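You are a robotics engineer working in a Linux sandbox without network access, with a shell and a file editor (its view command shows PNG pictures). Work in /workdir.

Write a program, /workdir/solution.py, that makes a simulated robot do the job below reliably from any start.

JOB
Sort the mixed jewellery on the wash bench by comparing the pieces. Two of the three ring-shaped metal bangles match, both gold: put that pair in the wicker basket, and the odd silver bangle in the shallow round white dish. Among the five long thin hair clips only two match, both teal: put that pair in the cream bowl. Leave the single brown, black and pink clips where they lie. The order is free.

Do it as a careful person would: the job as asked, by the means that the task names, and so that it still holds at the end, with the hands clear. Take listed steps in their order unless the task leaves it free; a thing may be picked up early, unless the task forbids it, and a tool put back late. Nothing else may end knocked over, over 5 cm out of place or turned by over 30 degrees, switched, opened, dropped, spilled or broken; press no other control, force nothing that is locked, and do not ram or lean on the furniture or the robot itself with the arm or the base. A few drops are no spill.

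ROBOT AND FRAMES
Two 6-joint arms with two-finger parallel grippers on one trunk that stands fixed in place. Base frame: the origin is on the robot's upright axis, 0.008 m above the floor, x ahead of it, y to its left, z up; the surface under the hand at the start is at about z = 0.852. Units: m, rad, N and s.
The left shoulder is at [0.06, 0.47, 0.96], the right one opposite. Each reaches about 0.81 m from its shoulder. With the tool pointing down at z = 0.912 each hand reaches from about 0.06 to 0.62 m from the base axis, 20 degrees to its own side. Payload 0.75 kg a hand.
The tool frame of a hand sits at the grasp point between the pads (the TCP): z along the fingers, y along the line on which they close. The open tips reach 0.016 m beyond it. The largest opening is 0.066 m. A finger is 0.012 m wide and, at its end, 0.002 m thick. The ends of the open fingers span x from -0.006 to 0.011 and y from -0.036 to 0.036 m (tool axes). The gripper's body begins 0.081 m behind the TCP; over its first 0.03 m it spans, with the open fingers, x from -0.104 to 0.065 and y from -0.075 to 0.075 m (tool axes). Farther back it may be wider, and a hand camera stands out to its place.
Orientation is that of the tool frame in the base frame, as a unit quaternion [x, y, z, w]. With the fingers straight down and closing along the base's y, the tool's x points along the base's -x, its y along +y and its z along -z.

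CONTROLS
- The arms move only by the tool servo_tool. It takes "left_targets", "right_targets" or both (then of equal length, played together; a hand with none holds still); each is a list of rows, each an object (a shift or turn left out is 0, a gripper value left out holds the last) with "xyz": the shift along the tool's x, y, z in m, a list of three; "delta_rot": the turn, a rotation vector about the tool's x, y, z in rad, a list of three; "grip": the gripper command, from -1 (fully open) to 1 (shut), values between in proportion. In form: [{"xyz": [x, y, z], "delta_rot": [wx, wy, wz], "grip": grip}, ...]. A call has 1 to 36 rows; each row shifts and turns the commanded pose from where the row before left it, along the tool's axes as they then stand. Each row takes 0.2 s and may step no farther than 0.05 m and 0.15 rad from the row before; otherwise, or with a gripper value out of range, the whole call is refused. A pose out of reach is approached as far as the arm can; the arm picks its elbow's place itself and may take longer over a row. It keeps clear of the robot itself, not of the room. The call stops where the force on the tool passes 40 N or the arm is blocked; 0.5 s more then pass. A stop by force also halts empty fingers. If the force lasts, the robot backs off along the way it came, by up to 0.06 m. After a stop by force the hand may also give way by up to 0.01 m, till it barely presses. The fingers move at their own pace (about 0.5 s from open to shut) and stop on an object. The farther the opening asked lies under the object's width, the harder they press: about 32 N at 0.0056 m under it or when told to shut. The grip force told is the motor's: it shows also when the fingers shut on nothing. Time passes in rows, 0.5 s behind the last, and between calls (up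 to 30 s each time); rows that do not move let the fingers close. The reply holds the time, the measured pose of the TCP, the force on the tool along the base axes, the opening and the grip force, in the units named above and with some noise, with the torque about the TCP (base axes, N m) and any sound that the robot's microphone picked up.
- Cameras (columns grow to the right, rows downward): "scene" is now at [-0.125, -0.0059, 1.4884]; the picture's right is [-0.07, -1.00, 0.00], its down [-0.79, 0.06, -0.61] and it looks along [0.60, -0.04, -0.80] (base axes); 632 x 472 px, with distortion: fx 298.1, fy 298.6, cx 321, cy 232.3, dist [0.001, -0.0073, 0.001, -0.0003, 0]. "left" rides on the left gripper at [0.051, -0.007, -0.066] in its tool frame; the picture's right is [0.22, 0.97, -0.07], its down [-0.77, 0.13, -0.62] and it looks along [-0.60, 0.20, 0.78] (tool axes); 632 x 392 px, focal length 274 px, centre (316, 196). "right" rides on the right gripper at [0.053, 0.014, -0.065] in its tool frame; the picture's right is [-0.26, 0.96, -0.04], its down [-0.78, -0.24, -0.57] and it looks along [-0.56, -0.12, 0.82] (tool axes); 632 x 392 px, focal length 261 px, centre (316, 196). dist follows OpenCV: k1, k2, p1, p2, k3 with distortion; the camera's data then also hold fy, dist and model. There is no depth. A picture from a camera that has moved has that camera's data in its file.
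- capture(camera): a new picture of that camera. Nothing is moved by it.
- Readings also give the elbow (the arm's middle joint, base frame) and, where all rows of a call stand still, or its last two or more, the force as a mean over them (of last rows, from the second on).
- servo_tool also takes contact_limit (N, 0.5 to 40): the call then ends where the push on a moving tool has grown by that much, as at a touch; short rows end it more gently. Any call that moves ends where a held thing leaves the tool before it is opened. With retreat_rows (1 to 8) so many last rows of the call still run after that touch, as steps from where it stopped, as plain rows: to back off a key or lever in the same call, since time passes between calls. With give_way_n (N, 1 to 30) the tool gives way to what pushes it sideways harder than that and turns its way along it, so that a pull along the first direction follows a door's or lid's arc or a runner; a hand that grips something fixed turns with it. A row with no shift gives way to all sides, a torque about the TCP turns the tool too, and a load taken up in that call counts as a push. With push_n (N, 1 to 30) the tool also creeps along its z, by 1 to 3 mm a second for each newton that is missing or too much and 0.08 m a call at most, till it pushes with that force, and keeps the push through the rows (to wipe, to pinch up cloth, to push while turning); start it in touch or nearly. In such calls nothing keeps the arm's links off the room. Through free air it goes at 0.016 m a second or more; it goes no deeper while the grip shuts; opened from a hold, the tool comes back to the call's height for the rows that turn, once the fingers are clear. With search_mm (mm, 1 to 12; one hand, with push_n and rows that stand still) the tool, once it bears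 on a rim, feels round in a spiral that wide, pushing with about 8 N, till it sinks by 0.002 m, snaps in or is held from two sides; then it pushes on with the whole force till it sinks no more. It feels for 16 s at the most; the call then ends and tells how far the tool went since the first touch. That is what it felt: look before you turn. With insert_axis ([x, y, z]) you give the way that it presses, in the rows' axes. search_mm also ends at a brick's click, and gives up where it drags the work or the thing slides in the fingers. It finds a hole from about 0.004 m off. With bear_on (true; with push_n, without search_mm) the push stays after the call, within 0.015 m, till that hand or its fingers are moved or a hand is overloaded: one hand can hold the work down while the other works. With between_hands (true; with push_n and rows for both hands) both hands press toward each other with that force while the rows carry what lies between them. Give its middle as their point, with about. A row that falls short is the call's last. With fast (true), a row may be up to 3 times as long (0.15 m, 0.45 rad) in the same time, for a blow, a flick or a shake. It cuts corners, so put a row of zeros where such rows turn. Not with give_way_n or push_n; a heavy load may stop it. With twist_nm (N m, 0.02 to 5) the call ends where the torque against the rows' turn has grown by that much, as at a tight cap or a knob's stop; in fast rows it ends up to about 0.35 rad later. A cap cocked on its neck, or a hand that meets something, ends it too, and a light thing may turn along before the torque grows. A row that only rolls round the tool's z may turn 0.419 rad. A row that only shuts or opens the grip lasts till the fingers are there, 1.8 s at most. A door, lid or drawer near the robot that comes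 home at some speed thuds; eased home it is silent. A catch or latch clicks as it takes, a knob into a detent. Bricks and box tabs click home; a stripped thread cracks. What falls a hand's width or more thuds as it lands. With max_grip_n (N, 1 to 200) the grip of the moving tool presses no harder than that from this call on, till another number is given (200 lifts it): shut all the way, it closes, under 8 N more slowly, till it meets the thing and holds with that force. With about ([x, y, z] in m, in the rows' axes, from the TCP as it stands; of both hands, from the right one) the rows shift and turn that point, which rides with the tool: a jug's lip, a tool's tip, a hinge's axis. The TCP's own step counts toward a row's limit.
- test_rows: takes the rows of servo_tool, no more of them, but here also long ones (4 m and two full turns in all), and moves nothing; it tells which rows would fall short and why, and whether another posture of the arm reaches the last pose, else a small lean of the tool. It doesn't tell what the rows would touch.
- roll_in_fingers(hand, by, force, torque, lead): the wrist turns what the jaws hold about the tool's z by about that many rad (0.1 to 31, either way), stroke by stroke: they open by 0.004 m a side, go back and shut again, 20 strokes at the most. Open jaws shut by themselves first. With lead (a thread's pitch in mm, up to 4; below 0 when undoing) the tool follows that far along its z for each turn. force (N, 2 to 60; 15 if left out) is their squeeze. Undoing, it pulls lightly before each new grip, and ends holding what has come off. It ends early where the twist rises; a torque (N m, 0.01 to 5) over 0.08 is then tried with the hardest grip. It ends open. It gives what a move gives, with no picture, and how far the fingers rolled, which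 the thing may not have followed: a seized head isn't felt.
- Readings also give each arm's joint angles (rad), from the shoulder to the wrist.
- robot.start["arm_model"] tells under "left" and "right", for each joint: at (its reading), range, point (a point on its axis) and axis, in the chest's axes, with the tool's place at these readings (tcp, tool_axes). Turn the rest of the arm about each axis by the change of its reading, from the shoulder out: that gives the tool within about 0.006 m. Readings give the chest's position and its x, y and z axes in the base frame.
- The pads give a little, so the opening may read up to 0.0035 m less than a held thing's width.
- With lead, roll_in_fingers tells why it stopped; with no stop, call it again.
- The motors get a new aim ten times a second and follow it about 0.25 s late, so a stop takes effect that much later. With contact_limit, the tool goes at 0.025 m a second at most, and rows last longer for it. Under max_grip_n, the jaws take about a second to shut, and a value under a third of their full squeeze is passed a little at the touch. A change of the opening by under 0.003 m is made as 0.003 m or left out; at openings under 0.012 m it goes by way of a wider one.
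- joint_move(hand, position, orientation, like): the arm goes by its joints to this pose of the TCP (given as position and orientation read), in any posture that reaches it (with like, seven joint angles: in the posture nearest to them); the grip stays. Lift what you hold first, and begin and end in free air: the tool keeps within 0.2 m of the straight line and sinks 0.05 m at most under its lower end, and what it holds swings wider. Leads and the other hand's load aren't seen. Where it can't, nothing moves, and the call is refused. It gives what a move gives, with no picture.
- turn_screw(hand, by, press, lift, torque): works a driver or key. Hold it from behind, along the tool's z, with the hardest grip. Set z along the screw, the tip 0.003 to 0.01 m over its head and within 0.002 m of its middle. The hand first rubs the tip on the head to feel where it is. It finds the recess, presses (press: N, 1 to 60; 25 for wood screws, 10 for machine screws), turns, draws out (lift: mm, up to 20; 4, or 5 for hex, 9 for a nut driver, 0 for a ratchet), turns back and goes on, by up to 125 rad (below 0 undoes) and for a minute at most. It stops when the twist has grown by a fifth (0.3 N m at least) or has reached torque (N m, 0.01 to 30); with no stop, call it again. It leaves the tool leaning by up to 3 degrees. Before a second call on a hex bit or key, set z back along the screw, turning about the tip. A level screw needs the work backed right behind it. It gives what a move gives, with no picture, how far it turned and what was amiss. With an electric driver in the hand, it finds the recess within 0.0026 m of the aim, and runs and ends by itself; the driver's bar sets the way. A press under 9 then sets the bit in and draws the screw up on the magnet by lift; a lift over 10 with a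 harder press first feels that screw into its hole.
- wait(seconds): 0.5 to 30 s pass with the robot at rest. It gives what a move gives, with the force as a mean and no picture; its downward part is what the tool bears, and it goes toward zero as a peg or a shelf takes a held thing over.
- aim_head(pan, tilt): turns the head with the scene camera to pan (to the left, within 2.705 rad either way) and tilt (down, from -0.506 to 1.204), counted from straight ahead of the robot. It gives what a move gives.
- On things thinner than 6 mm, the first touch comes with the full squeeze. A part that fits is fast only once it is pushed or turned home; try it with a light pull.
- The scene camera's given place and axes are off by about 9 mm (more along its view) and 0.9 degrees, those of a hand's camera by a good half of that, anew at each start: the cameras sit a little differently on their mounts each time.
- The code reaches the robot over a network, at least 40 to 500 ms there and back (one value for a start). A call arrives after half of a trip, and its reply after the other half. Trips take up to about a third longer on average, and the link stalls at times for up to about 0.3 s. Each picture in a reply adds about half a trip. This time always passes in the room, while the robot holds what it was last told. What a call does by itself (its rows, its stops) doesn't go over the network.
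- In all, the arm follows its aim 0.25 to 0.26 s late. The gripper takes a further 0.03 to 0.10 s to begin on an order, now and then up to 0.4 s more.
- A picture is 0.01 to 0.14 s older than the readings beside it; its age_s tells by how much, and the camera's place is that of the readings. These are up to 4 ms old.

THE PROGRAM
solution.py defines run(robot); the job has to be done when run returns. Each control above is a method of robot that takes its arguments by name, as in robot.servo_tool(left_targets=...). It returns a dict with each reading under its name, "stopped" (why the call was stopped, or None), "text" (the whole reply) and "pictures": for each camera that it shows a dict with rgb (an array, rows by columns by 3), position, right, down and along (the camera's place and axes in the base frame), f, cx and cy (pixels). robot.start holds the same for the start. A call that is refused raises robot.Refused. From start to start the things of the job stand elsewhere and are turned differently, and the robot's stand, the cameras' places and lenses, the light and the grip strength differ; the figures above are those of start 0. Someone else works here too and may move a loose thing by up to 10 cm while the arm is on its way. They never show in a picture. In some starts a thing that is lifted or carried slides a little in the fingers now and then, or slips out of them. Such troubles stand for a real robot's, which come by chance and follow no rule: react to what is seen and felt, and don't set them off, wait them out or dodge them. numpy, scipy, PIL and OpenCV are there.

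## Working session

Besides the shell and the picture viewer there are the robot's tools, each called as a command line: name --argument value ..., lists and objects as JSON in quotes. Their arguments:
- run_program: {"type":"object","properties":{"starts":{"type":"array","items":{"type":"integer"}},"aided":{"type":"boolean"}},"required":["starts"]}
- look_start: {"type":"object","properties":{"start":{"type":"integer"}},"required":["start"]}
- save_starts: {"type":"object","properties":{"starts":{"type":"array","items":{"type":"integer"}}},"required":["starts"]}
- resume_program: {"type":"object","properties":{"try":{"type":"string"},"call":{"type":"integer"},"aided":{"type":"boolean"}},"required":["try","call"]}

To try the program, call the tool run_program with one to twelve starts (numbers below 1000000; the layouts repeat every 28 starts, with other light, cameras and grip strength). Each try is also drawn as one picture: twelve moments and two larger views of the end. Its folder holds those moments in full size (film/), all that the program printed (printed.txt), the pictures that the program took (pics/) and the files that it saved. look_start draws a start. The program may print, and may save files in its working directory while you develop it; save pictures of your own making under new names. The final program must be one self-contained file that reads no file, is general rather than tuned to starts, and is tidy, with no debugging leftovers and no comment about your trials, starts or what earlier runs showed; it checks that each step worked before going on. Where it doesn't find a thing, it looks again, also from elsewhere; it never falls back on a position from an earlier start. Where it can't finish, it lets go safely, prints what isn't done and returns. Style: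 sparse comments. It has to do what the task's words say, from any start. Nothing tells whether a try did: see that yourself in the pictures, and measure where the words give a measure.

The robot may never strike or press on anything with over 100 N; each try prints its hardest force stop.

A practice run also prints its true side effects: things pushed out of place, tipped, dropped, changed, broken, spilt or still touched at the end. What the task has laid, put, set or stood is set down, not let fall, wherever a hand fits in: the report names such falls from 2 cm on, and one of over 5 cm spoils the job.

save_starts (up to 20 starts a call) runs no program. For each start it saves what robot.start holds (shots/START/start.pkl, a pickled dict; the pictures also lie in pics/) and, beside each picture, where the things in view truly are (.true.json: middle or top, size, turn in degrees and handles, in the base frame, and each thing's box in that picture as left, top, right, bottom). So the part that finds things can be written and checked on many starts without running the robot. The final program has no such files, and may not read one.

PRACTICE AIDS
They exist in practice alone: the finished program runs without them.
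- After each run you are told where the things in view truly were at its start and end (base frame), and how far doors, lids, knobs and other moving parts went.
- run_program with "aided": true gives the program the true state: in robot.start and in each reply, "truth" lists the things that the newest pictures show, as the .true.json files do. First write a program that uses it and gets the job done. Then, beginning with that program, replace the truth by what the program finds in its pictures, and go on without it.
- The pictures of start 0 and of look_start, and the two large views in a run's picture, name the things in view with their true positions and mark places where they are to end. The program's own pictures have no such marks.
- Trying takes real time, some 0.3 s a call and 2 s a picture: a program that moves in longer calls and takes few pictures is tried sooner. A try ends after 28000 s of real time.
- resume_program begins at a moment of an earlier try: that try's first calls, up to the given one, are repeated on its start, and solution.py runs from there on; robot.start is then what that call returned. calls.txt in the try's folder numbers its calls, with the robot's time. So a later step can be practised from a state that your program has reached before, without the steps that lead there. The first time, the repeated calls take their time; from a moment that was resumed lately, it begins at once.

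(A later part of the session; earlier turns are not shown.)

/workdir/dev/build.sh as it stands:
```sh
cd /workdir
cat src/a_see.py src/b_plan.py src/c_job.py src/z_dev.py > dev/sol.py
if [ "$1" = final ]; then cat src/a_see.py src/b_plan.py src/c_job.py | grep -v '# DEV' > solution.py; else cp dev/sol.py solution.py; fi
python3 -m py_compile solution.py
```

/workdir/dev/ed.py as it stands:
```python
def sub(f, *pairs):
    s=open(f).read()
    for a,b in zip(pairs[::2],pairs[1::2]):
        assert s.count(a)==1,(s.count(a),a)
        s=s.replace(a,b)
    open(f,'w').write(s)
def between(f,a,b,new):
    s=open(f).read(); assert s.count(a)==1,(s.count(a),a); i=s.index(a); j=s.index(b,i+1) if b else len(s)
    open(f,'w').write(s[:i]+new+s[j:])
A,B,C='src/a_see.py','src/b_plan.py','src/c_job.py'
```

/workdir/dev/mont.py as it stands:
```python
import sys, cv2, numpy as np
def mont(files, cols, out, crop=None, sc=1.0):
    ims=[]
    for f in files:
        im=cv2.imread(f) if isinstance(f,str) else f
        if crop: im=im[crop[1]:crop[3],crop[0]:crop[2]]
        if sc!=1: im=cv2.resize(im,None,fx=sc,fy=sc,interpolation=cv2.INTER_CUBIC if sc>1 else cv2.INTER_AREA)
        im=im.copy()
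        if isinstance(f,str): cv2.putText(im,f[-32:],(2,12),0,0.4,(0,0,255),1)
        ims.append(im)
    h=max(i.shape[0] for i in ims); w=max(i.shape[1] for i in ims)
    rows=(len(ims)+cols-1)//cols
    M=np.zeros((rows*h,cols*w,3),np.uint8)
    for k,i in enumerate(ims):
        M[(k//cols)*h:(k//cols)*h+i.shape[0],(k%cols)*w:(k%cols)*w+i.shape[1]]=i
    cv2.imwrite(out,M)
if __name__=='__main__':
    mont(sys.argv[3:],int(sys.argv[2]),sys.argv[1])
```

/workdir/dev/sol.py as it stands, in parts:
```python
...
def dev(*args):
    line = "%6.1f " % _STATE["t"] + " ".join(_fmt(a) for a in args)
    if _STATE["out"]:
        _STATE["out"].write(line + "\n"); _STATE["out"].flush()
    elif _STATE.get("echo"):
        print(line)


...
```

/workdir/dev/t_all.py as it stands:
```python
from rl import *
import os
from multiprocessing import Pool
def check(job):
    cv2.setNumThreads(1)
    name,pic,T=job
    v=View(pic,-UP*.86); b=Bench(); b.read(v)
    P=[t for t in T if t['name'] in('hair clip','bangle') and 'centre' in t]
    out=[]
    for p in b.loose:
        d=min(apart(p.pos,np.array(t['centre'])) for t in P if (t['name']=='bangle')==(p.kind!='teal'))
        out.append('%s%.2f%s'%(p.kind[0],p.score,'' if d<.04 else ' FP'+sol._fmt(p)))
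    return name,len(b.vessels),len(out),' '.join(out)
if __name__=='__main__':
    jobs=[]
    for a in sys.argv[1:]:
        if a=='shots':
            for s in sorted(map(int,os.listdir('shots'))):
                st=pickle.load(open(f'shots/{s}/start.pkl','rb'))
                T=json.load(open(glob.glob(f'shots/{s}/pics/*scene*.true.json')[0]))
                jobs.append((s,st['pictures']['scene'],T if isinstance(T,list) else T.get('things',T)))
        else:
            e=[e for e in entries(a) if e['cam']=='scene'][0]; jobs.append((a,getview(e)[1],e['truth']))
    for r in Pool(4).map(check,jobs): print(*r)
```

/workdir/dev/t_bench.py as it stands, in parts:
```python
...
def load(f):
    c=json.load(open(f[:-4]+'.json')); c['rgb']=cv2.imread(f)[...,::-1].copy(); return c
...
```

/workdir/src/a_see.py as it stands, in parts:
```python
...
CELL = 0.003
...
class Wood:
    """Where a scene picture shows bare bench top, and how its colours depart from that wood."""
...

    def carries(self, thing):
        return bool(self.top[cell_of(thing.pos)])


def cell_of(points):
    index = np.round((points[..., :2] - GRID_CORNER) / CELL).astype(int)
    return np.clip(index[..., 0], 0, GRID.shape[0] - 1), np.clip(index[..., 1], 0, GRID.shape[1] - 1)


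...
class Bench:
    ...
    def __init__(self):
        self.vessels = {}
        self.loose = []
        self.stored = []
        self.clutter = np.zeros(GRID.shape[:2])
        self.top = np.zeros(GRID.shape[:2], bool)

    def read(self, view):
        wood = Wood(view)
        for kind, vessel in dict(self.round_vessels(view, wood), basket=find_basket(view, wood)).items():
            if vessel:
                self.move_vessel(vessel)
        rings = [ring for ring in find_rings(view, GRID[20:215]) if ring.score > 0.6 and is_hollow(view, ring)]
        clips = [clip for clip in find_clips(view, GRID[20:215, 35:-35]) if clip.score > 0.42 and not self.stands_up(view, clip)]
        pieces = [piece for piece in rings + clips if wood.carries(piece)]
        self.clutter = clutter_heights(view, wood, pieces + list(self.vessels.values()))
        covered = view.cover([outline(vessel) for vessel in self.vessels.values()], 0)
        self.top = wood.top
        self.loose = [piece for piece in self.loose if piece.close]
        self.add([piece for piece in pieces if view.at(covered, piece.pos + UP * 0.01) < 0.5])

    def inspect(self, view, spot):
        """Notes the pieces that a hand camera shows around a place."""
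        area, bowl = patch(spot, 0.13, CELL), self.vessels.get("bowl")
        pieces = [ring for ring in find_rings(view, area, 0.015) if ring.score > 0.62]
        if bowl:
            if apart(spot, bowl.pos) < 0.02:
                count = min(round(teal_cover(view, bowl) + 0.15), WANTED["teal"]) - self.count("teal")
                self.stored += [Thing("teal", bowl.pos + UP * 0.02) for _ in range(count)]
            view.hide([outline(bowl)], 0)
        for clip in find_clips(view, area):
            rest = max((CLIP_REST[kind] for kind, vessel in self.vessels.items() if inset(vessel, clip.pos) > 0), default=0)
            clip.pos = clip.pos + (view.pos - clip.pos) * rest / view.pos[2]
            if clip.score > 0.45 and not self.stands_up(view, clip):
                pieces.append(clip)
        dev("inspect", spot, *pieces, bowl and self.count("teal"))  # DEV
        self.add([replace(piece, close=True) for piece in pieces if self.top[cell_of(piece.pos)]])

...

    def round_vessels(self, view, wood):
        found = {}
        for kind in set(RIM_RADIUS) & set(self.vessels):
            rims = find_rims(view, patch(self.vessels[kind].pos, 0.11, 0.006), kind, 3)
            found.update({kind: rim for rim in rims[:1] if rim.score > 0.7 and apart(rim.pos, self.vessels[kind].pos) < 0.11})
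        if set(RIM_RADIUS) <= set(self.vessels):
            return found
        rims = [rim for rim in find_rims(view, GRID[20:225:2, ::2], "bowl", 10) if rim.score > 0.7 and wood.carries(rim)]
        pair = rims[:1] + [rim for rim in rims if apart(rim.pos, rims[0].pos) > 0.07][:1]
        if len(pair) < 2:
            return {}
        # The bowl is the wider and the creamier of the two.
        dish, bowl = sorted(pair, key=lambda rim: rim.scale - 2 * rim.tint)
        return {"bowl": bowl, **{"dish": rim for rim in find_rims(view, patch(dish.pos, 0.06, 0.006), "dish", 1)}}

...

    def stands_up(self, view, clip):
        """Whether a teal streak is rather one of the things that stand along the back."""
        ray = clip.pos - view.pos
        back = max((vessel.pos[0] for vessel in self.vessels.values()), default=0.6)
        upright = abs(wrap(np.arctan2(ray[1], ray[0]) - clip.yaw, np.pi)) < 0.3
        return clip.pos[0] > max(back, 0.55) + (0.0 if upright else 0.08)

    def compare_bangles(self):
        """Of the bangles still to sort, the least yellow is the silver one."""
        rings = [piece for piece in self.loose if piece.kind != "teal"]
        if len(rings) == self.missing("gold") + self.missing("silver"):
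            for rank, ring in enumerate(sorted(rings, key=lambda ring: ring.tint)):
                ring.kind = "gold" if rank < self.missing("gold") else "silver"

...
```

```bash
cd /workdir && cat > /tmp/e.py <<'E'
import sys; sys.path.insert(0,'dev')
from ed import *
between(A,'    def stands_up(self','    def compare_bangles','''    def carries(self, thing):
        """Whether a thing is on the bench top and, for a clip, in front of the brushes and tubes along its back."""
        row, column = cell_of(thing.pos)
        return 0 < CELL * self.top[:row + 1, column].sum() < (0.36 if thing.kind == "teal" else 0.48)

''')
between(A,'''
    def carries(self, thing):
        return bool(self.top''','''

def cell_of''','')
sub(A,'''        wood = Wood(view)
        for kind, vessel in dict(self.round_vessels(view, wood), basket''','''        wood = Wood(view)
        self.top = wood.top
        for kind, vessel in dict(self.round_vessels(view), basket''',
' if clip.score > 0.42 and not self.stands_up(view, clip)]',' if clip.score > 0.42]',
'pieces = [piece for piece in rings + clips if wood.carries(piece)]','pieces = list(filter(self.carries, rings + clips))',
'''        self.top = wood.top
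        self.loose =''','''        self.loose =''',
'            if clip.score > 0.45 and not self.stands_up(view, clip):','            if clip.score > 0.45:',
'for piece in pieces if self.top[cell_of(piece.pos)]])','for piece in pieces if self.carries(piece)])',
'def round_vessels(self, view, wood):','def round_vessels(self, view):',
'and wood.carries(rim)]','and self.carries(rim)]')
E
python3 /tmp/e.py; sh dev/build.sh;  OMP_NUM_THREADS=1 python3 dev/t_all.py 8:1 9:15 9:17 9:19 | cut -c1-100
```

```text
8:1 3 5 g0.90 g0.89 s0.85 t0.84 t0.76
9:15 3 4 g0.88 g0.82 s0.70 t0.75
9:17 3 5 g0.89 g0.82 s0.77 t0.71 t0.60
9:19 3 4 g0.89 g0.83 t0.84 t0.73 FP<teal 0.443,-0.223,0.000 y172 k1.00 s0.73 t0.03>
```

run_program --starts '[1,17,4,5,7,8]' --aided true

```text
start 1: the program ran to its end; ended at 215 s after 189 calls; force stops 0; side effects: none; picture: runs/010_start1/film.png
truly, at the start (base frame, m): bangle middle [0.411, 0.268, 0.863], turned 8.0 degrees; guest basket top [0.385, 0.043, 0.863], turned -9.0 degrees; bangle middle [0.314, 0.286, 0.863], turned -37.0 degrees; hair clip middle [0.44, -0.303, 0.859], turned 74.0 degrees; salts bowl top [0.364, -0.139, 0.862], turned -132.0 degrees; hair clip middle [0.257, -0.292, 0.859], turned -80.0 degrees; bangle middle [0.526, -0.114, 0.863], turned 15.0 degrees; spare soap dish top [0.593, 0.031, 0.861], turned -158.0 degrees; hair clip middle [0.351, -0.369, 0.859], turned 91.0 degrees; hair clip middle [0.393, 0.328, 0.859], turned -15.0 degrees; hair clip middle [0.279, -0.17, 0.859], turned -100.0 degrees; hair clip jaw middle [0.279, -0.168, 0.866], turned to -0.0 degrees (shut 0.0, open 19.0); salts bowl middle [0.364, -0.139, 0.883], turned -132.0 degrees; guest basket middle [0.385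, 0.043, 0.883], turned -9.0 degrees; hair clip jaw middle [0.256, -0.289, 0.866], turned to -0.0 degrees (shut 0.0, open 19.0); hair clip jaw middle [0.44, -0.306, 0.866], turned to -0.0 degrees (shut 0.0, open 19.0)
truly, at the end (base frame, m): bangle middle [0.349, 0.06, 0.869], turned 15.0 degrees; guest basket top [0.385, 0.043, 0.863], turned -9.0 degrees; bangle middle [0.433, 0.046, 0.869], turned -54.0 degrees; hair clip middle [0.371, -0.136, 0.895], turned -48.0 degrees; salts bowl top [0.363, -0.139, 0.862], turned -132.0 degrees; hair clip middle [0.361, -0.139, 0.883], turned -140.0 degrees; bangle middle [0.597, 0.029, 0.868], turned 8.0 degrees; spare soap dish top [0.593, 0.031, 0.861], turned -158.0 degrees; hair clip middle [0.351, -0.369, 0.859], turned 91.0 degrees; hair clip middle [0.393, 0.328, 0.859], turned -15.0 degrees; hair clip middle [0.279, -0.17, 0.859], turned -100.0 degrees; hair clip jaw middle [0.351, -0.372, 0.866], turned to -0.0 degrees (shut 0.0, open 19.0); hair clip jaw middle [0.391, 0.329, 0.866], turned to -0.0 degrees (shut 0.0, open 19.0); hand lotion pump middle [0.571, -0.522, 1.024], slid to -0.0 (shut 0.0, open 0.013); pot lid middle [0.523, -0.362, 0.899], turned -92.0 degrees; hand balm pot middle [0.523, -0.362, 0.879], turned -92.0 degrees
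truly, parts that move: hair clip jaw turns from 0 (shut) to 19 (open) degrees: -0 at the start, -0 to -0 on the way, -0 at the end; hair clip jaw turns from 0 (shut) to 19 (open) degrees: -0 at the start, -0 to -0 on the way, -0 at the end; hair clip jaw turns from 0 (shut) to 19 (open) degrees: -0 at the start, -0 to -0 on the way, -0 at the end; hair clip jaw turns from 0 (shut) to 19 (open) degrees: -0 at the start, -0 to -0 on the way, -0 at the end; hair clip jaw turns from 0 (shut) to 19 (open) degrees: -0 at the start, -0 to -0 on the way, -0 at the end; hand lotion pump slides from 0 (shut) to 13 (open) mm: -0 at the start, -0 to -0 on the way, -0 at the end; soap blanks drawer slides from 0 (shut) to 328 (open) mm: 0 at the start, 0 to 0 on the way, 0 at the end; hair clip jaw turns from 0 (shut) to 19 (open) degrees: -0 at the start, -0 to -0 on the way, -0 at the end
All five pieces are sorted.

start 17: the program ran to its end; ended at 414 s after 322 calls; force stops 0; side effects: none; picture: runs/010_start17/film.png
truly, at the start (base frame, m): bangle middle [0.491, 0.28, 0.867], turned -89.0 degrees; guest basket top [0.395, 0.122, 0.867], turned 175.0 degrees; bangle middle [0.353, 0.285, 0.867], turned -68.0 degrees; hair clip middle [0.535, -0.23, 0.863], turned 19.0 degrees; salts bowl top [0.433, -0.144, 0.866], turned 80.0 degrees; hair clip middle [0.357, -0.359, 0.863], turned 113.0 degrees; bangle middle [0.553, -0.115, 0.867], turned -26.0 degrees; spare soap dish top [0.603, 0.049, 0.866], turned -74.0 degrees; hair clip middle [0.481, -0.328, 0.863], turned -154.0 degrees; hair clip middle [0.459, 0.412, 0.863], turned 30.0 degrees; hair clip middle [0.313, -0.14, 0.863], turned 86.0 degrees; hair clip jaw middle [0.313,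 -0.143, 0.87], turned to -0.0 degrees (shut 0.0, open 19.0); salts bowl middle [0.433, -0.144, 0.885], turned 80.0 degrees; hair clip jaw middle [0.358, -0.362, 0.87], turned to -0.0 degrees (shut 0.0, open 19.0); hair clip jaw middle [0.532, -0.231, 0.87], turned to -0.0 degrees (shut 0.0, open 19.0); hair clip jaw middle [0.483, -0.327, 0.87], turned to -0.0 degrees (shut 0.0, open 19.0)
truly, at the end (base frame, m): bangle middle [0.434, 0.13, 0.873], turned -51.0 degrees; guest basket top [0.395, 0.124, 0.867], turned 176.0 degrees; bangle middle [0.35, 0.121, 0.873], turned -108.0 degrees; hair clip middle [0.531, -0.243, 0.863], turned 19.0 degrees; salts bowl top [0.429, -0.144, 0.866], turned 80.0 degrees; bangle middle [0.599, 0.051, 0.872], turned 57.0 degrees; spare soap dish top [0.602, 0.05, 0.866], turned -74.0 degrees; hair clip middle [0.481, -0.328, 0.863], turned -154.0 degrees; hair clip middle [0.313, -0.14, 0.863], turned 86.0 degrees; hair clip jaw middle [0.456, 0.411, 0.87], turned to -0.0 degrees (shut 0.0, open 19.0); hair clip jaw middle [0.483, -0.327, 0.87], turned to -0.0 degrees (shut 0.0, open 19.0); hand lotion pump middle [0.633, -0.476, 1.028], slid to -0.0 (shut 0.0, open 0.013); hair clip jaw middle [0.313, -0.143, 0.87], turned to -0.0 degrees (shut 0.0, open 19.0); wooden spatula middle [0.576, 0.403, 0.863], turned -87.0 degrees; pot lid middle [0.58, -0.317, 0.9], turned -91.0 degrees; monday lid middle [0.571, -0.606, 0.879], turned to -0.0 degrees (shut 0.0, open 120.0)
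truly, parts that move: hair clip jaw turns from 0 (shut) to 19 (open) degrees: -0 at the start, -0 to -0 on the way, -0 at the end; hair clip jaw turns from 0 (shut) to 19 (open) degrees: -0 at the start, -0 to -0 on the way, -0 at the end; hair clip jaw turns from 0 (shut) to 19 (open) degrees: -0 at the start, -0 to -0 on the way, -0 at the end; hair clip jaw turns from 0 (shut) to 19 (open) degrees: -0 at the start, -0 to -0 on the way, -0 at the end; hair clip jaw turns from 0 (shut) to 19 (open) degrees: -0 at the start, -0 to -0 on the way, -0 at the end; hand lotion pump slides from 0 (shut) to 13 (open) mm: -0 at the start, -0 to -0 on the way, -0 at the end; soap blanks drawer slides from 0 (shut) to 328 (open) mm: 0 at the start, 0 to 0 on the way, 0 at the end; hair clip jaw turns from 0 (shut) to 19 (open) degrees: -0 at the start, -0 to -0 on the way, -0 at the end
A move ended early: stopped in row 10 (right hand): the held thing left the tool; the commanded pose is now the measured one
The teal clip slipped out of the fingers.
A move ended early: stopped in row 5 (right hand): the held thing left the tool; the commanded pose is now the measured one
The teal clip slipped out of the fingers.
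Not done: teal clips seen in the bowl: 1 of 2.

start 4: the program ran to its end; ended at 226 s after 186 calls; force stops 0; side effects: hair clip tipped; hair clip was pushed out of place; hair clip is still touched; hair clip jaw is still touched; picture: runs/010_start4/film.png
truly, at the start (base frame, m): bangle middle [0.431, 0.2, 0.87], turned 80.0 degrees; guest basket top [0.38, 0.047, 0.87], turned -10.0 degrees; bangle middle [0.326, 0.241, 0.87], turned -45.0 degrees; hair clip middle [0.445, -0.354, 0.866], turned -55.0 degrees; salts bowl top [0.366, -0.154, 0.869], turned 74.0 degrees; hair clip middle [0.338, -0.295, 0.866], turned 139.0 degrees; bangle middle [0.508, -0.15, 0.87], turned 36.0 degrees; spare soap dish top [0.569, -0.01, 0.869], turned -78.0 degrees; hair clip middle [0.323, -0.349, 0.866], turned 30.0 degrees; hair clip middle [0.441, 0.372, 0.866], turned -71.0 degrees; hair clip middle [0.259, -0.181, 0.866], turned 90.0 degrees; salts bowl middle [0.366, -0.154, 0.89], turned 74.0 degrees; hair clip jaw middle [0.34, -0.297, 0.873], turned to -0.0 degrees (shut 0.0, open 19.0); hair clip jaw middle [0.259, -0.184, 0.873], turned to -0.0 degrees (shut 0.0, open 19.0); hair clip jaw middle [0.321, -0.351, 0.873], turned to -0.0 degrees (shut 0.0, open 19.0); guest basket middle [0.38, 0.047, 0.89], turned -10.0 degrees
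truly, at the end (base frame, m): bangle middle [0.426, 0.053, 0.876], turned 113.0 degrees; guest basket top [0.38, 0.047, 0.87], turned -10.0 degrees; bangle middle [0.341, 0.048, 0.876], turned -97.0 degrees; hair clip middle [0.359, -0.159, 0.889], turned 131.0 degrees; salts bowl top [0.361, -0.16, 0.869], turned 73.0 degrees; hair clip middle [0.369, -0.174, 0.898], turned -166.0 degrees; bangle middle [0.569, -0.007, 0.875], turned 4.0 degrees; spare soap dish top [0.57, -0.01, 0.869], turned -78.0 degrees; hair clip middle [0.21, -0.445, 0.853], turned 12.0 degrees; hair clip middle [0.441, 0.372, 0.866], turned -71.0 degrees; hair clip middle [0.259, -0.181, 0.866], turned 90.0 degrees; hair clip jaw middle [0.203, -0.445, 0.857], turned to -0.0 degrees (shut 0.0, open 19.0); hair clip jaw middle [0.44, 0.375, 0.873], turned to -0.0 degrees (shut 0.0, open 19.0); pot lid middle [0.523, -0.368, 0.908], turned -92.0 degrees; hand lotion pump middle [0.572, -0.528, 1.031], slid to -0.0 (shut 0.0, open 0.013); hair clip jaw middle [0.259, -0.184, 0.873], turned to -0.0 degrees (shut 0.0, open 19.0)
truly, parts that move: hair clip jaw turns from 0 (shut) to 19 (open) degrees: -0 at the start, -0 to -0 on the way, -0 at the end; hair clip jaw turns from 0 (shut) to 19 (open) degrees: -0 at the start, -0 to -0 on the way, -0 at the end; hair clip jaw turns from 0 (shut) to 19 (open) degrees: -0 at the start, -0 to -0 on the way, -0 at the end; hair clip jaw turns from 0 (shut) to 19 (open) degrees: -0 at the start, -0 to -0 on the way, -0 at the end; hair clip jaw turns from 0 (shut) to 19 (open) degrees: -0 at the start, -0 to -0 on the way, -0 at the end; soap blanks drawer slides from 0 (shut) to 328 (open) mm: 0 at the start, 0 to 0 on the way, 0 at the end; hair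 clip jaw turns from 0 (shut) to 19 (open) degrees: -0 at the start, -0 to -0 on the way, -0 at the end; wax drawer slides from 0 (shut) to 328 (open) mm: 0 at the start, 0 to 0 on the way, 0 at the end
All five pieces are sorted.

start 5: the program ran to its end; ended at 197 s after 201 calls; force stops 0; side effects: none; picture: runs/010_start5/film.png
truly, at the start (base frame, m): bangle middle [0.413, 0.152, 0.856], turned -175.0 degrees; guest basket top [0.385, -0.033, 0.857], turned -179.0 degrees; bangle middle [0.313, 0.188, 0.856], turned -133.0 degrees; hair clip middle [0.503, -0.432, 0.852], turned -101.0 degrees; salts bowl top [0.385, -0.206, 0.855], turned -171.0 degrees; hair clip middle [0.456, -0.321, 0.852], turned 160.0 degrees; bangle middle [0.522, -0.199, 0.856], turned -6.0 degrees; spare soap dish top [0.571, -0.042, 0.855], turned -85.0 degrees; hair clip middle [0.41, -0.49, 0.852], turned -30.0 degrees; hair clip middle [0.434, 0.236, 0.852], turned 32.0 degrees; hair clip middle [0.302, -0.214, 0.852], turned 88.0 degrees; salts bowl middle [0.385, -0.206, 0.876], turned -171.0 degrees; hair clip jaw middle [0.301, -0.217, 0.859], turned to -0.0 degrees (shut 0.0, open 19.0); guest basket middle [0.385, -0.033, 0.877], turned -179.0 degrees; hair clip jaw middle [0.458, -0.322, 0.859], turned to -0.0 degrees (shut 0.0, open 19.0); hair clip jaw middle [0.431, 0.234, 0.859], turned to -0.0 degrees (shut 0.0, open 19.0)
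truly, at the end (base frame, m): bangle middle [0.429, -0.016, 0.863], turned 137.0 degrees; guest basket top [0.385, -0.033, 0.857], turned -179.0 degrees; bangle middle [0.345, -0.013, 0.863], turned 176.0 degrees; hair clip middle [0.372, -0.214, 0.883], turned -70.0 degrees; salts bowl top [0.384, -0.21, 0.855], turned -174.0 degrees; hair clip middle [0.385, -0.209, 0.875], turned -169.0 degrees; bangle middle [0.569, -0.041, 0.861], turned -61.0 degrees; spare soap dish top [0.571, -0.041, 0.855], turned -85.0 degrees; hair clip middle [0.41, -0.49, 0.852], turned -30.0 degrees; hair clip middle [0.302, -0.214, 0.852], turned 88.0 degrees; hair clip jaw middle [0.407, -0.489, 0.859], turned to -0.0 degrees (shut 0.0, open 19.0); hair clip jaw middle [0.301, -0.217, 0.859], turned to -0.0 degrees (shut 0.0, open 19.0); hair clip jaw middle [0.37, -0.212, 0.89], turned to -0.0 degrees (shut 0.0, open 19.0); hair clip jaw middle [0.388, -0.209, 0.882], turned to -0.0 degrees (shut 0.0, open 19.0); salts bowl middle [0.384, -0.21, 0.876], turned -174.0 degrees; cleaning sponge middle [0.528, 0.518, 0.868]
truly, parts that move: hair clip jaw turns from 0 (shut) to 19 (open) degrees: -0 at the start, -0 to -0 on the way, -0 at the end; hair clip jaw turns from 0 (shut) to 19 (open) degrees: -0 at the start, -0 to -0 on the way, -0 at the end; hair clip jaw turns from 0 (shut) to 19 (open) degrees: -0 at the start, -0 to -0 on the way, -0 at the end; hair clip jaw turns from 0 (shut) to 19 (open) degrees: -0 at the start, -0 to -0 on the way, -0 at the end; hair clip jaw turns from 0 (shut) to 19 (open) degrees: -0 at the start, -0 to -0 on the way, -0 at the end; soap blanks drawer slides from 0 (shut) to 328 (open) mm: 0 at the start, 0 to 0 on the way, 0 at the end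; hair clip jaw turns from 0 (shut) to 19 (open) degrees: -0 at the start, -0 to -0 on the way, -0 at the end; wax drawer slides from 0 (shut) to 328 (open) mm: 0 at the start, 0 to 0 on the way, 0 at the end
All five pieces are sorted.

start 7: the program ran to its end; ended at 303 s after 217 calls; force stops 0; side effects: none; picture: runs/010_start7/film.png
truly, at the start (base frame, m): bangle middle [0.376, 0.222, 0.866], turned -104.0 degrees; guest basket top [0.348, 0.06, 0.866], turned 3.0 degrees; bangle middle [0.264, 0.199, 0.866], turned -168.0 degrees; hair clip middle [0.311, -0.3, 0.861], turned 30.0 degrees; salts bowl top [0.367, -0.136, 0.864], turned -6.0 degrees; hair clip middle [0.366, -0.294, 0.861], turned -63.0 degrees; bangle middle [0.5, -0.082, 0.866], turned -91.0 degrees; spare soap dish top [0.553, 0.015, 0.864], turned -95.0 degrees; hair clip middle [0.245, -0.328, 0.861], turned 94.0 degrees; hair clip middle [0.394, 0.415, 0.861], turned 17.0 degrees; hair clip middle [0.235, -0.114, 0.861], turned 140.0 degrees; salts bowl middle [0.367, -0.136, 0.886], turned -6.0 degrees; guest basket middle [0.348, 0.06, 0.886], turned 3.0 degrees; hair clip jaw middle [0.238, -0.116, 0.869], turned to -0.0 degrees (shut 0.0, open 19.0); hair clip jaw middle [0.308, -0.301, 0.869], turned to -0.0 degrees (shut 0.0, open 19.0); hair clip jaw middle [0.364, -0.291, 0.869], turned to -0.0 degrees (shut 0.0, open 19.0)
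truly, at the end (base frame, m): bangle middle [0.383, 0.079, 0.872], turned -49.0 degrees; guest basket top [0.348, 0.061, 0.866], turned 3.0 degrees; bangle middle [0.306, 0.064, 0.872], turned 135.0 degrees; hair clip middle [0.367, -0.149, 0.897], turned -10.0 degrees; salts bowl top [0.367, -0.136, 0.864], turned -6.0 degrees; hair clip middle [0.37, -0.137, 0.886], turned -108.0 degrees; bangle middle [0.551, 0.014, 0.871], turned -173.0 degrees; spare soap dish top [0.553, 0.015, 0.864], turned -95.0 degrees; hair clip middle [0.245, -0.328, 0.861], turned 94.0 degrees; hair clip middle [0.394, 0.415, 0.861], turned 17.0 degrees; hair clip middle [0.235, -0.114, 0.861], turned 140.0 degrees; hair clip jaw middle [0.245, -0.331, 0.869], turned to -0.0 degrees (shut 0.0, open 19.0); hair clip jaw middle [0.392, 0.414, 0.869], turned to -0.0 degrees (shut 0.0, open 19.0); hand lotion pump middle [0.568, -0.493, 1.027], slid to -0.0 (shut 0.0, open 0.013); wooden spatula middle [0.483, 0.384, 0.861], turned -85.0 degrees; pot lid middle [0.51, -0.335, 0.902], turned -89.0 degrees
truly, parts that move: hair clip jaw turns from 0 (shut) to 19 (open) degrees: -0 at the start, -0 to -0 on the way, -0 at the end; hair clip jaw turns from 0 (shut) to 19 (open) degrees: -0 at the start, -0 to -0 on the way, -0 at the end; hair clip jaw turns from 0 (shut) to 19 (open) degrees: -0 at the start, -0 to -0 on the way, -0 at the end; hair clip jaw turns from 0 (shut) to 19 (open) degrees: -0 at the start, -0 to -0 on the way, -0 at the end; hair clip jaw turns from 0 (shut) to 19 (open) degrees: -0 at the start, -0 to -0 on the way, -0 at the end; hand lotion pump slides from 0 (shut) to 13 (open) mm: -0 at the start, -0 to -0 on the way, -0 at the end; soap blanks drawer slides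 from 0 (shut) to 328 (open) mm: 0 at the start, 0 to 0 on the way, 0 at the end; hair clip jaw turns from 0 (shut) to 19 (open) degrees: -0 at the start, -0 to -0 on the way, -0 at the end
All five pieces are sorted.

start 8: the program ran to its end; ended at 266 s after 226 calls; force stops 0; side effects: none; picture: runs/010_start8/film.png
truly, at the start (base frame, m): bangle middle [0.384, 0.322, 0.866], turned -77.0 degrees; guest basket top [0.362, 0.12, 0.866], turned -5.0 degrees; bangle middle [0.307, 0.275, 0.866], turned 162.0 degrees; hair clip middle [0.443, -0.301, 0.862], turned -21.0 degrees; salts bowl top [0.357, -0.056, 0.864], turned 104.0 degrees; hair clip middle [0.401, -0.233, 0.862], turned -113.0 degrees; bangle middle [0.473, -0.117, 0.866], turned 12.0 degrees; spare soap dish top [0.563, 0.129, 0.864], turned -98.0 degrees; hair clip middle [0.336, -0.216, 0.862], turned -37.0 degrees; hair clip middle [0.298, 0.449, 0.862], turned 174.0 degrees; hair clip middle [0.26, -0.15, 0.862], turned 79.0 degrees; hair clip jaw middle [0.26, -0.152, 0.869], turned to -0.0 degrees (shut 0.0, open 19.0); guest basket middle [0.362, 0.12, 0.886], turned -5.0 degrees; salts bowl middle [0.357, -0.056, 0.885], turned 104.0 degrees; hair clip jaw middle [0.334, -0.214, 0.869], turned to -0.0 degrees (shut 0.0, open 19.0); hair clip jaw middle [0.402, -0.23, 0.869], turned to -0.0 degrees (shut 0.0, open 19.0)
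truly, at the end (base frame, m): bangle middle [0.405, 0.124, 0.872], turned -38.0 degrees; guest basket top [0.362, 0.12, 0.866], turned -5.0 degrees; bangle middle [0.324, 0.108, 0.872], turned 97.0 degrees; hair clip middle [0.357, -0.054, 0.895], turned 98.0 degrees; salts bowl top [0.35, -0.058, 0.864], turned 107.0 degrees; hair clip middle [0.348, -0.058, 0.884], turned -136.0 degrees; bangle middle [0.566, 0.131, 0.871], turned 65.0 degrees; spare soap dish top [0.563, 0.129, 0.864], turned -98.0 degrees; hair clip middle [0.336, -0.216, 0.862], turned -37.0 degrees; hair clip middle [0.298, 0.449, 0.862], turned 174.0 degrees; hair clip middle [0.26, -0.15, 0.862], turned 79.0 degrees; hair clip jaw middle [0.301, 0.448, 0.869], turned to -0.0 degrees (shut 0.0, open 19.0); wooden spatula middle [0.489, 0.462, 0.862], turned -84.0 degrees; hair clip jaw middle [0.334, -0.214, 0.869], turned to -0.0 degrees (shut 0.0, open 19.0); hand lotion pump middle [0.592, -0.413, 1.027], slid to -0.0 (shut 0.0, open 0.013); face mask cup middle [0.555, 0.434, 0.89], turned -88.0 degrees
truly, parts that move: hair clip jaw turns from 0 (shut) to 19 (open) degrees: -0 at the start, -0 to -0 on the way, -0 at the end; hair clip jaw turns from 0 (shut) to 19 (open) degrees: -0 at the start, -0 to -0 on the way, -0 at the end; hair clip jaw turns from 0 (shut) to 19 (open) degrees: -0 at the start, -0 to -0 on the way, -0 at the end; hair clip jaw turns from 0 (shut) to 19 (open) degrees: -0 at the start, -0 to -0 on the way, -0 at the end; hair clip jaw turns from 0 (shut) to 19 (open) degrees: -0 at the start, -0 to -0 on the way, -0 at the end; monday lid turns from 0 (shut) to 120 (open) degrees: -0 at the start, -0 to -0 on the way, -0 at the end; hand lotion pump slides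 from 0 (shut) to 13 (open) mm: -0 at the start, -0 to -0 on the way, -0 at the end; hair clip jaw turns from 0 (shut) to 19 (open) degrees: -0 at the start, -0 to -0 on the way, -0 at the end
A move ended early: stopped in row 4 (right hand): the held thing left the tool; the commanded pose is now the measured one
The teal clip slipped out of the fingers.
All five pieces are sorted.
```

```bash
cd /workdir && cat > dev/lg.sh <<'E'
# lg.sh run start from to [all]
f=$(printf 'runs/%03d_start%s/dev.txt' $1 $2)
if [ -n "$5" ]; then awk -v a=$3 -v b=$4 '$1>=a && $1<=b' $f | sed 's/ elb [0-9.]*//; s/  */ /g' | cut -c1-150
else awk -v a=$3 -v b=$4 '$1>=a && $1<=b' $f | grep -v '    \.\|scene$\|line_up\| survey\| ncc\|calibrate' | sed 's/ k1.00//g; s/  */ /g' | cut -c1-190; fi
E
sh dev/lg.sh 10 4 85 190; echo; sh dev/lg.sh 10 17 90 300
```

```text
 86.9 set True [-0.0004 0.0015 0.0029] 0.0036
 91.8 pic 13 left {ngle 0.420,0.052,0.005 y113 t0} {ngle 0.335,0.047,0.005 y-97 t0}
 91.8 spot <gold 0.423,0.044,0.007 y0 s0.73 t-0.13>
 95.3 grasp <teal 0.442,-0.352,0.000 y125 s0.78 t-0.03> right -20 0 0.032 3.256 bowl
 102.2 pic 15 right {clip 0.440,-0.352,-0.001 y-55 t0} {clip 0.318,-0.347,-0.001 y30 t0}
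 102.2 spot <teal 0.442,-0.355,0.000 y125 s0.65 t0.14>
 105.0 pic 16 right {clip 0.440,-0.349,-0.001 y-55 t0} {clip 0.318,-0.344,-0.001 y30 t0}
 105.0 spot <teal 0.442,-0.347,0.000 y125 s0.69 t0.12>
 108.2 pic 17 right {clip 0.441,-0.353,-0.001 y-55 t0} {clip 0.319,-0.348,-0.001 y30 t0}
 108.2 spot <teal 0.443,-0.352,0.000 y125 s0.63 t0.12>
 117.4 touch [-0.0046 -0.0023 0.0026]
 118.8 shut 0.0112
 120.7 release 1.461 [0. 0. 0.0317] [12. 0.]
 127.0 pic 19 right {clip 0.353,-0.145,0.123 y133 t4} {bowl 0.361,-0.154,-0.001 y74 t0}
 127.0 rim [-0.001 -0.01 -0.001] 0.692
 135.6 set True [ 0.0011 0.0007 -0.0003] 0.0112
 140.4 pic 21 right {clip 0.361,-0.149,0.018 y132 t19} {bowl 0.361,-0.149,-0.001 y74 t0}
 140.4 cover 1.195
 143.2 grasp <teal 0.340,-0.298,0.000 y139 s0.78 t-0.02> right 10 0 0.032 4.098 bowl
 148.5 pic 23 right {clip 0.334,-0.294,-0.001 y139 t0} {clip 0.319,-0.348,-0.001 y30 t0} {clip 0.255,-0.180,-0.001 y90 t0}
 148.5 spot <teal 0.340,-0.304,0.000 y139 s0.77 t0.12>
 151.5 pic 24 right {clip 0.334,-0.289,-0.001 y139 t0} {clip 0.319,-0.343,-0.001 y30 t0}
 151.5 spot <teal 0.345,-0.300,0.000 y140 s0.78 t0.13>
 154.8 pic 25 right {clip 0.329,-0.286,-0.001 y139 t0} {clip 0.314,-0.340,-0.001 y30 t0}
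 154.8 spot <teal 0.340,-0.298,0.000 y140 s0.77 t0.13>
 163.8 touch [-0.0029 -0.0029 0.0003]
 165.2 shut 0.0112
 167.1 release 3.061 [ 0.0055 -0.0095 0.04 ] [-10. 0.]
 170.1 pic 27 right {clip 0.359,-0.151,0.017 y132 t19} {clip 0.320,-0.188,0.129 y-152 t2} {clip 0.252,-0.178,-0.002 y90 t0} {bowl 0.359,-0.151,-0.002 y74 t0}
 170.1 rim [ 0.002 -0.006 -0.0015] 0.6799
 180.5 set True [-0.0036 -0.0034 0.0019] 0.0112
 185.4 pic 29 right {clip 0.351,-0.153,0.011 y131 t21} {clip 0.361,-0.168,0.020 y-166 t20} {clip 0.251,-0.175,-0.001 y90 t0} {bowl 0.353,-0.154,-0.001 y73 t0}
 185.4 cover 2.383
 188.0 grasp <silver 0.503,-0.149,0.000 y0 s0.79 t-0.03> right 41 8 0.026 7.033 dish

 91.1 pic 14 left {ngle 0.425,0.140,0.006 y-51 t0} {ngle 0.341,0.131,0.006 y-108 t0}
 91.1 spot <gold 0.431,0.139,0.006 y0 s0.69 t-0.26>
 94.3 grasp <teal 0.358,-0.348,0.000 y114 s0.70 t-0.07> right 0 0 0.032 2.282 bowl
 98.5 pic 16 right {clip 0.351,-0.346,-0.000 y113 t0}
 98.5 spot <teal 0.346,-0.336,0.000 y111 s0.68 t-0.12>
 100.7 pic 18 right {clip 0.363,-0.358,-0.000 y113 t0}
 100.7 spot <teal 0.361,-0.357,0.000 y110 s0.71 t-0.17>
 102.8 pic 19 right {clip 0.360,-0.348,-0.000 y113 t0}
 102.8 spot <teal 0.358,-0.346,0.000 y110 s0.63 t-0.13>
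 111.6 touch [-0.0033 -0.0009 0.0014]
 112.9 shut 0.0105
 114.8 release 2.09 [0. 0. 0.036] [0. 0.]
 122.8 LOST
 122.8 grasp <teal 0.338,-0.306,0.000 y149 s0.60 t-0.08> right 0 0 0.032 2.19 bowl
 126.5 pic 21 right {clip 0.339,-0.309,-0.000 y148 t0}
 126.5 spot <teal 0.333,-0.299,0.000 y146 s0.65 t-0.12>
 129.3 pic 22 right {clip 0.344,-0.316,-0.000 y148 t0}
 129.3 spot <teal 0.341,-0.312,0.000 y145 s0.72 t-0.12>
 130.6 pic 23 right {clip 0.340,-0.309,-0.000 y148 t0}
 130.6 spot <teal 0.339,-0.306,0.000 y145 s0.65 t-0.12>
 139.2 touch [-0.0046 -0.0026 0.0013]
 140.5 shut 0.0105
 142.4 release 2.09 [0. 0. 0.036] [0. 0.]
 144.7 pic 25 right {clip 0.410,-0.134,0.129 y180 t3} {clip 0.312,-0.129,-0.001 y86 t0} {bowl 0.432,-0.133,-0.001 y80 t0}
 144.7 rim [-0.0025 0.0055 0.005 ] 0.6418
 153.8 set True [ 0.0002 -0.0013 -0.0004] 0.0105
 158.3 pic 27 right {clip 0.429,-0.134,0.003 y180 t33} {clip 0.313,-0.132,-0.003 y86 t0} {bowl 0.433,-0.136,-0.003 y80 t0}
 158.3 cover 0.9082
 161.2 grasp <teal 0.529,-0.217,0.000 y21 s0.60 t-0.09> right 35 -8 0.032 5.22 bowl
 166.5 pic 29 right {clip 0.535,-0.218,-0.001 y19 t0} {clip 0.481,-0.316,-0.001 y-154 t0}
 166.5 spot <teal 0.521,-0.223,0.000 y18 s0.72 t-0.13> <teal 0.447,-0.101,0.000 y154 s0.34 t-0.17>
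 169.3 pic 30 right {clip 0.542,-0.212,-0.001 y19 t0} {clip 0.488,-0.310,-0.001 y-154 t0}
 169.3 spot
 173.9 grasp <teal 0.529,-0.217,0.000 y21 s0.60 t-0.09> right 0 -24 0.032 5.429 bowl
 179.4 pic 32 right {clip 0.535,-0.218,-0.001 y19 t0} {clip 0.429,-0.130,0.005 y180 t33} {bowl 0.433,-0.132,-0.001 y80 t0}
 179.4 spot <teal 0.526,-0.209,0.000 y18 s0.57 t-0.18>
 182.3 pic 33 right {clip 0.538,-0.226,-0.001 y19 t0} {ngle 0.556,-0.111,-0.001 y-26 t0}
 182.3 spot <teal 0.522,-0.225,0.000 y17 s0.53 t-0.18>
 185.4 pic 34 right {clip 0.545,-0.217,-0.001 y19 t0} {clip 0.491,-0.315,-0.001 y-154 t0}
 185.4 spot <teal 0.537,-0.214,0.000 y20 s0.51 t-0.18>
 187.8 pic 35 right {clip 0.536,-0.221,-0.001 y19 t0}
 187.8 spot <teal 0.533,-0.215,0.000 y20 s0.50 t-0.17>
 198.2 touch [-0.0009 -0.0015 -0.0044]
 209.5 shut 0
 215.5 grasp <silver 0.551,-0.101,0.000 y0 s0.76 t-0.09> right 47 -8 0.026 7.676 dish
 221.5 pic 37 right {ngle 0.551,-0.102,-0.001 y-26 t0} {bowl 0.431,-0.131,-0.001 y80 t0}
 221.5 spot
 225.4 grasp <silver 0.552,-0.101,0.000 y0 s0.76 t-0.09> right 47 0 0.026 8.664 dish
 231.5 pic 39 right {ngle 0.551,-0.102,-0.001 y-26 t0} {bowl 0.431,-0.131,-0.001 y80 t0}
 231.5 spot <silver 0.546,-0.109,-0.018 y0 s0.70 t0.00>
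 234.7 pic 40 right {ngle 0.556,-0.094,0.011 y-26 t0}
 234.7 spot <silver 0.557,-0.104,-0.000 y0 s0.64 t0.08>
 236.1 pic 41 right {ngle 0.551,-0.091,0.005 y-26 t0}
 236.1 spot <silver 0.553,-0.101,-0.006 y0 s0.60 t0.07>
 243.9 touch [ 0.0004 -0.0003 0.0036]
 245.2 shut 0.0077
 247.2 release 5.902 [0. 0. 0.0185] [-54.2114 8. ]
 251.2 pic 43 right {ngle 0.546,0.003,0.063 y57 t6} {dish 0.596,0.065,-0.000 y-74 t0}
 251.2 rim [ 0.0075 -0.016 0.013 ] 0.5314
 260.3 set True [-0.0011 0.0016 0.0009] 0.0077
 265.1 pic 45 right {ngle 0.588,0.075,-0.002 y57 t0} {dish 0.591,0.074,-0.007 y-74 t0}
 265.1 spot <silver 0.585,0.054,0.017 y0 s0.61 t-0.00>
 269.1 grasp <teal 0.526,-0.223,0.000 y20 s0.64 t-0.09> right 20 -24 0.032 5.731 bowl
 274.9 pic 47 right {clip 0.533,-0.221,-0.000 y19 t0} {clip 0.481,-0.313,-0.000 y-154 t0} {bowl 0.428,-0.129,-0.000 y83 t0}
 274.9 spot <teal 0.509,-0.222,0.000 y22 s0.54 t-0.17>
 286.1 pic 50 right {clip 0.545,-0.222,-0.000 y19 t0} {clip 0.493,-0.314,-0.000 y-154 t0}
 286.1 spot <teal 0.525,-0.227,0.000 y22 s0.51 t-0.17>
 287.4 pic 51 right {clip 0.541,-0.218,-0.000 y19 t0} {clip 0.489,-0.310,-0.000 y-154 t0}
 287.4 spot <teal 0.522,-0.223,0.000 y22 s0.50 t-0.17>
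 292.3 touch [-0.0004 -0.004 0.0184]
 298.0 grasp <teal 0.526,-0.223,0.000 y20 s0.66 t-0.09> right 20 -24 0.023 6.036 bowl
```

```bash
cd /workdir && python3 dev/rl.py 10:4 23 24 25 27 22 30 && cp dev/m0.png dev/m1.png && python3 dev/rl.py 10:17 29 30 33 35 37 51;  sh dev/lg.sh 10 4 148 168 a; python3 - <<'E'
import pickle
M=pickle.load(open('/workdir/runs/010_start4/moves.pkl','rb'))
L=pickle.load(open('/workdir/runs/010_start4/log.pkl','rb'))
for e in L:
    if e['t']>140: print(e['t'],e['cam'],[(t['centre'],t['yaw']) for t in e['truth'] if t['name']=='hair clip' and t['centre'][1]<-.25])
E
```

```text
 148.5 . r 8 [ 0.2975 -0.267 0.9607] lag [-4.6 -5. 3.6] F [-8.1, -9.4, -3.7] 0.0316 
 148.5 pic 23 right {clip 0.334,-0.294,-0.001 y139 t0} {clip 0.319,-0.348,-0.001 y30 t0} {clip 0.255,-0.180,-0.001 y90 t0}
 148.5 spot <teal 0.340,-0.304,0.000 y139 k1.00 s0.77 t0.12>
 148.5 line_up [-0.0001 -0.0059 0. ] [ 0.0043 -0.0065 0.8654]
 150.5 . r 4 [ 0.3288 -0.2892 0.9014] lag [-0.3 1.8 7.1] F [1.5, 2.2, 5.9] 0.0316 
 151.5 . r 1 [ 0.3298 -0.291 0.8993] lag [0.7 2.1 5. ] F [1.8, 2.2, 5.4] 0.0316 
 151.5 pic 24 right {clip 0.334,-0.289,-0.001 y139 t0} {clip 0.319,-0.343,-0.001 y30 t0}
 151.5 spot <teal 0.345,-0.300,0.000 y140 k1.00 s0.78 t0.13>
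 151.5 line_up [ 0.0047 -0.0083 0. ] [ 0.0091 -0.0089 0.8654]
 152.8 . r 1 [ 0.3322 -0.2951 0.8983] lag [-1. 0.5 4. ] F [-4.6, -3.2, 1.8] 0.0316 
 153.8 . r 1 [ 0.3323 -0.2958 0.896 ] lag [-2.1 -1.4 1.7] F [-12.5, -7.8, -1.3] 0.0316 
 154.8 . r 1 [ 0.3338 -0.2945 0.8961] lag [-1.9 -2. 1.8] F [-11.2, -8.4, -1.1] 0.0316 
 154.8 pic 25 right {clip 0.329,-0.286,-0.001 y139 t0} {clip 0.314,-0.340,-0.001 y30 t0}
 154.8 spot <teal 0.340,-0.298,0.000 y140 k1.00 s0.77 t0.13>
 154.8 line_up [ 0.005 -0.0087 0. ] [ 0.0093 -0.0092 0.8654]
 156.2 . r 1 [ 0.3337 -0.2943 0.8961] lag [-2. -1.8 1.8] F [-11.3, -7.9, -2.0] 0.0316 
 157.1 . r 1 [ 0.3366 -0.2916 0.8917] lag [0.8 0.8 5.4] F [-1.0, -0.1, 4.2] 0.0316 
 158.1 . r 1 [ 0.3367 -0.2914 0.8859] lag [2.5 2.4 7.6] F [1.6, 1.7, 6.7] 0.0316 
 159.0 . r 1 [ 0.3353 -0.2931 0.8771] lag [2.8 2.4 6.8] F [1.7, 2.6, 7.9] 0.0316 
 160.0 . r 1 [ 0.3341 -0.2942 0.8712] lag [2.4 1.9 6.7] F [2.4, 2.3, 7.0] 0.0316 
 160.9 . r 1 [ 0.3342 -0.2942 0.8676] lag [2.5 1.9 5.6] F [3.0, 1.6, 5.9] 0.0316 
 161.9 . r 1 [ 0.3345 -0.2939 0.8667] lag [2.8 2.2 7.2] F [-1.0, 0.0, 12.4] 0.032 
 162.8 . r 1 [ 0.3348 -0.2937 0.8667] lag [3.1 2.4 9.7] F [-2.2, -0.8, 20.3] 0.0326 
 163.8 . r 1 [ 0.331 -0.2971 0.8666] lag [-0.4 -0.7 -4.1] F [-2.9, -2.1, -4.8] 0.0316 
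 163.8 touch [-0.0029 -0.0029 0.0003]
 165.2 . r 2 [ 0.3301 -0.2979 0.8667] lag [-1.3 -1.5 -4. ] F [2.6, 1.4, 0.3] 0.0112 
 165.2 shut 0.0112
 167.1 . r 6 [ 0.3044 -0.277 0.962 ] lag [ 0.4 -3.1 -9.5] F [0.1, -1.5, -8.5] 0.0112 
 167.1 release 3.061 [ 0.0055 -0.0095 0.04 ] [-10. 0.]
140.4 right [([0.338, -0.295, 0.866], 139.0), ([0.323, -0.349, 0.866], 30.0)]
143.2 scene [([0.338, -0.295, 0.866], 139.0), ([0.323, -0.349, 0.866], 30.0)]
148.5 right [([0.338, -0.295, 0.866], 139.0), ([0.323, -0.349, 0.866], 30.0)]
151.5 right [([0.338, -0.295, 0.866], 139.0), ([0.323, -0.349, 0.866], 30.0)]
154.8 right [([0.338, -0.295, 0.866], 139.0), ([0.323, -0.349, 0.866], 30.0)]
170.1 scene [([0.21, -0.446, 0.853], 10.0)]
170.1 right [([0.21, -0.446, 0.853], 10.0)]
172.5 scene [([0.21, -0.446, 0.853], 10.0)]
185.4 right [([0.21, -0.446, 0.853], 10.0)]
188.0 scene [([0.21, -0.446, 0.853], 10.0)]
193.4 right [([0.21, -0.446, 0.853], 10.0)]
196.6 right [([0.21, -0.446, 0.853], 11.0)]
209.5 scene [([0.21, -0.445, 0.853], 11.0)]
209.5 right [([0.21, -0.445, 0.853], 11.0)]
213.0 scene [([0.21, -0.445, 0.853], 12.0)]
221.2 right [([0.21, -0.445, 0.853], 12.0)]
225.1 scene [([0.21, -0.445, 0.853], 12.0)]
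```

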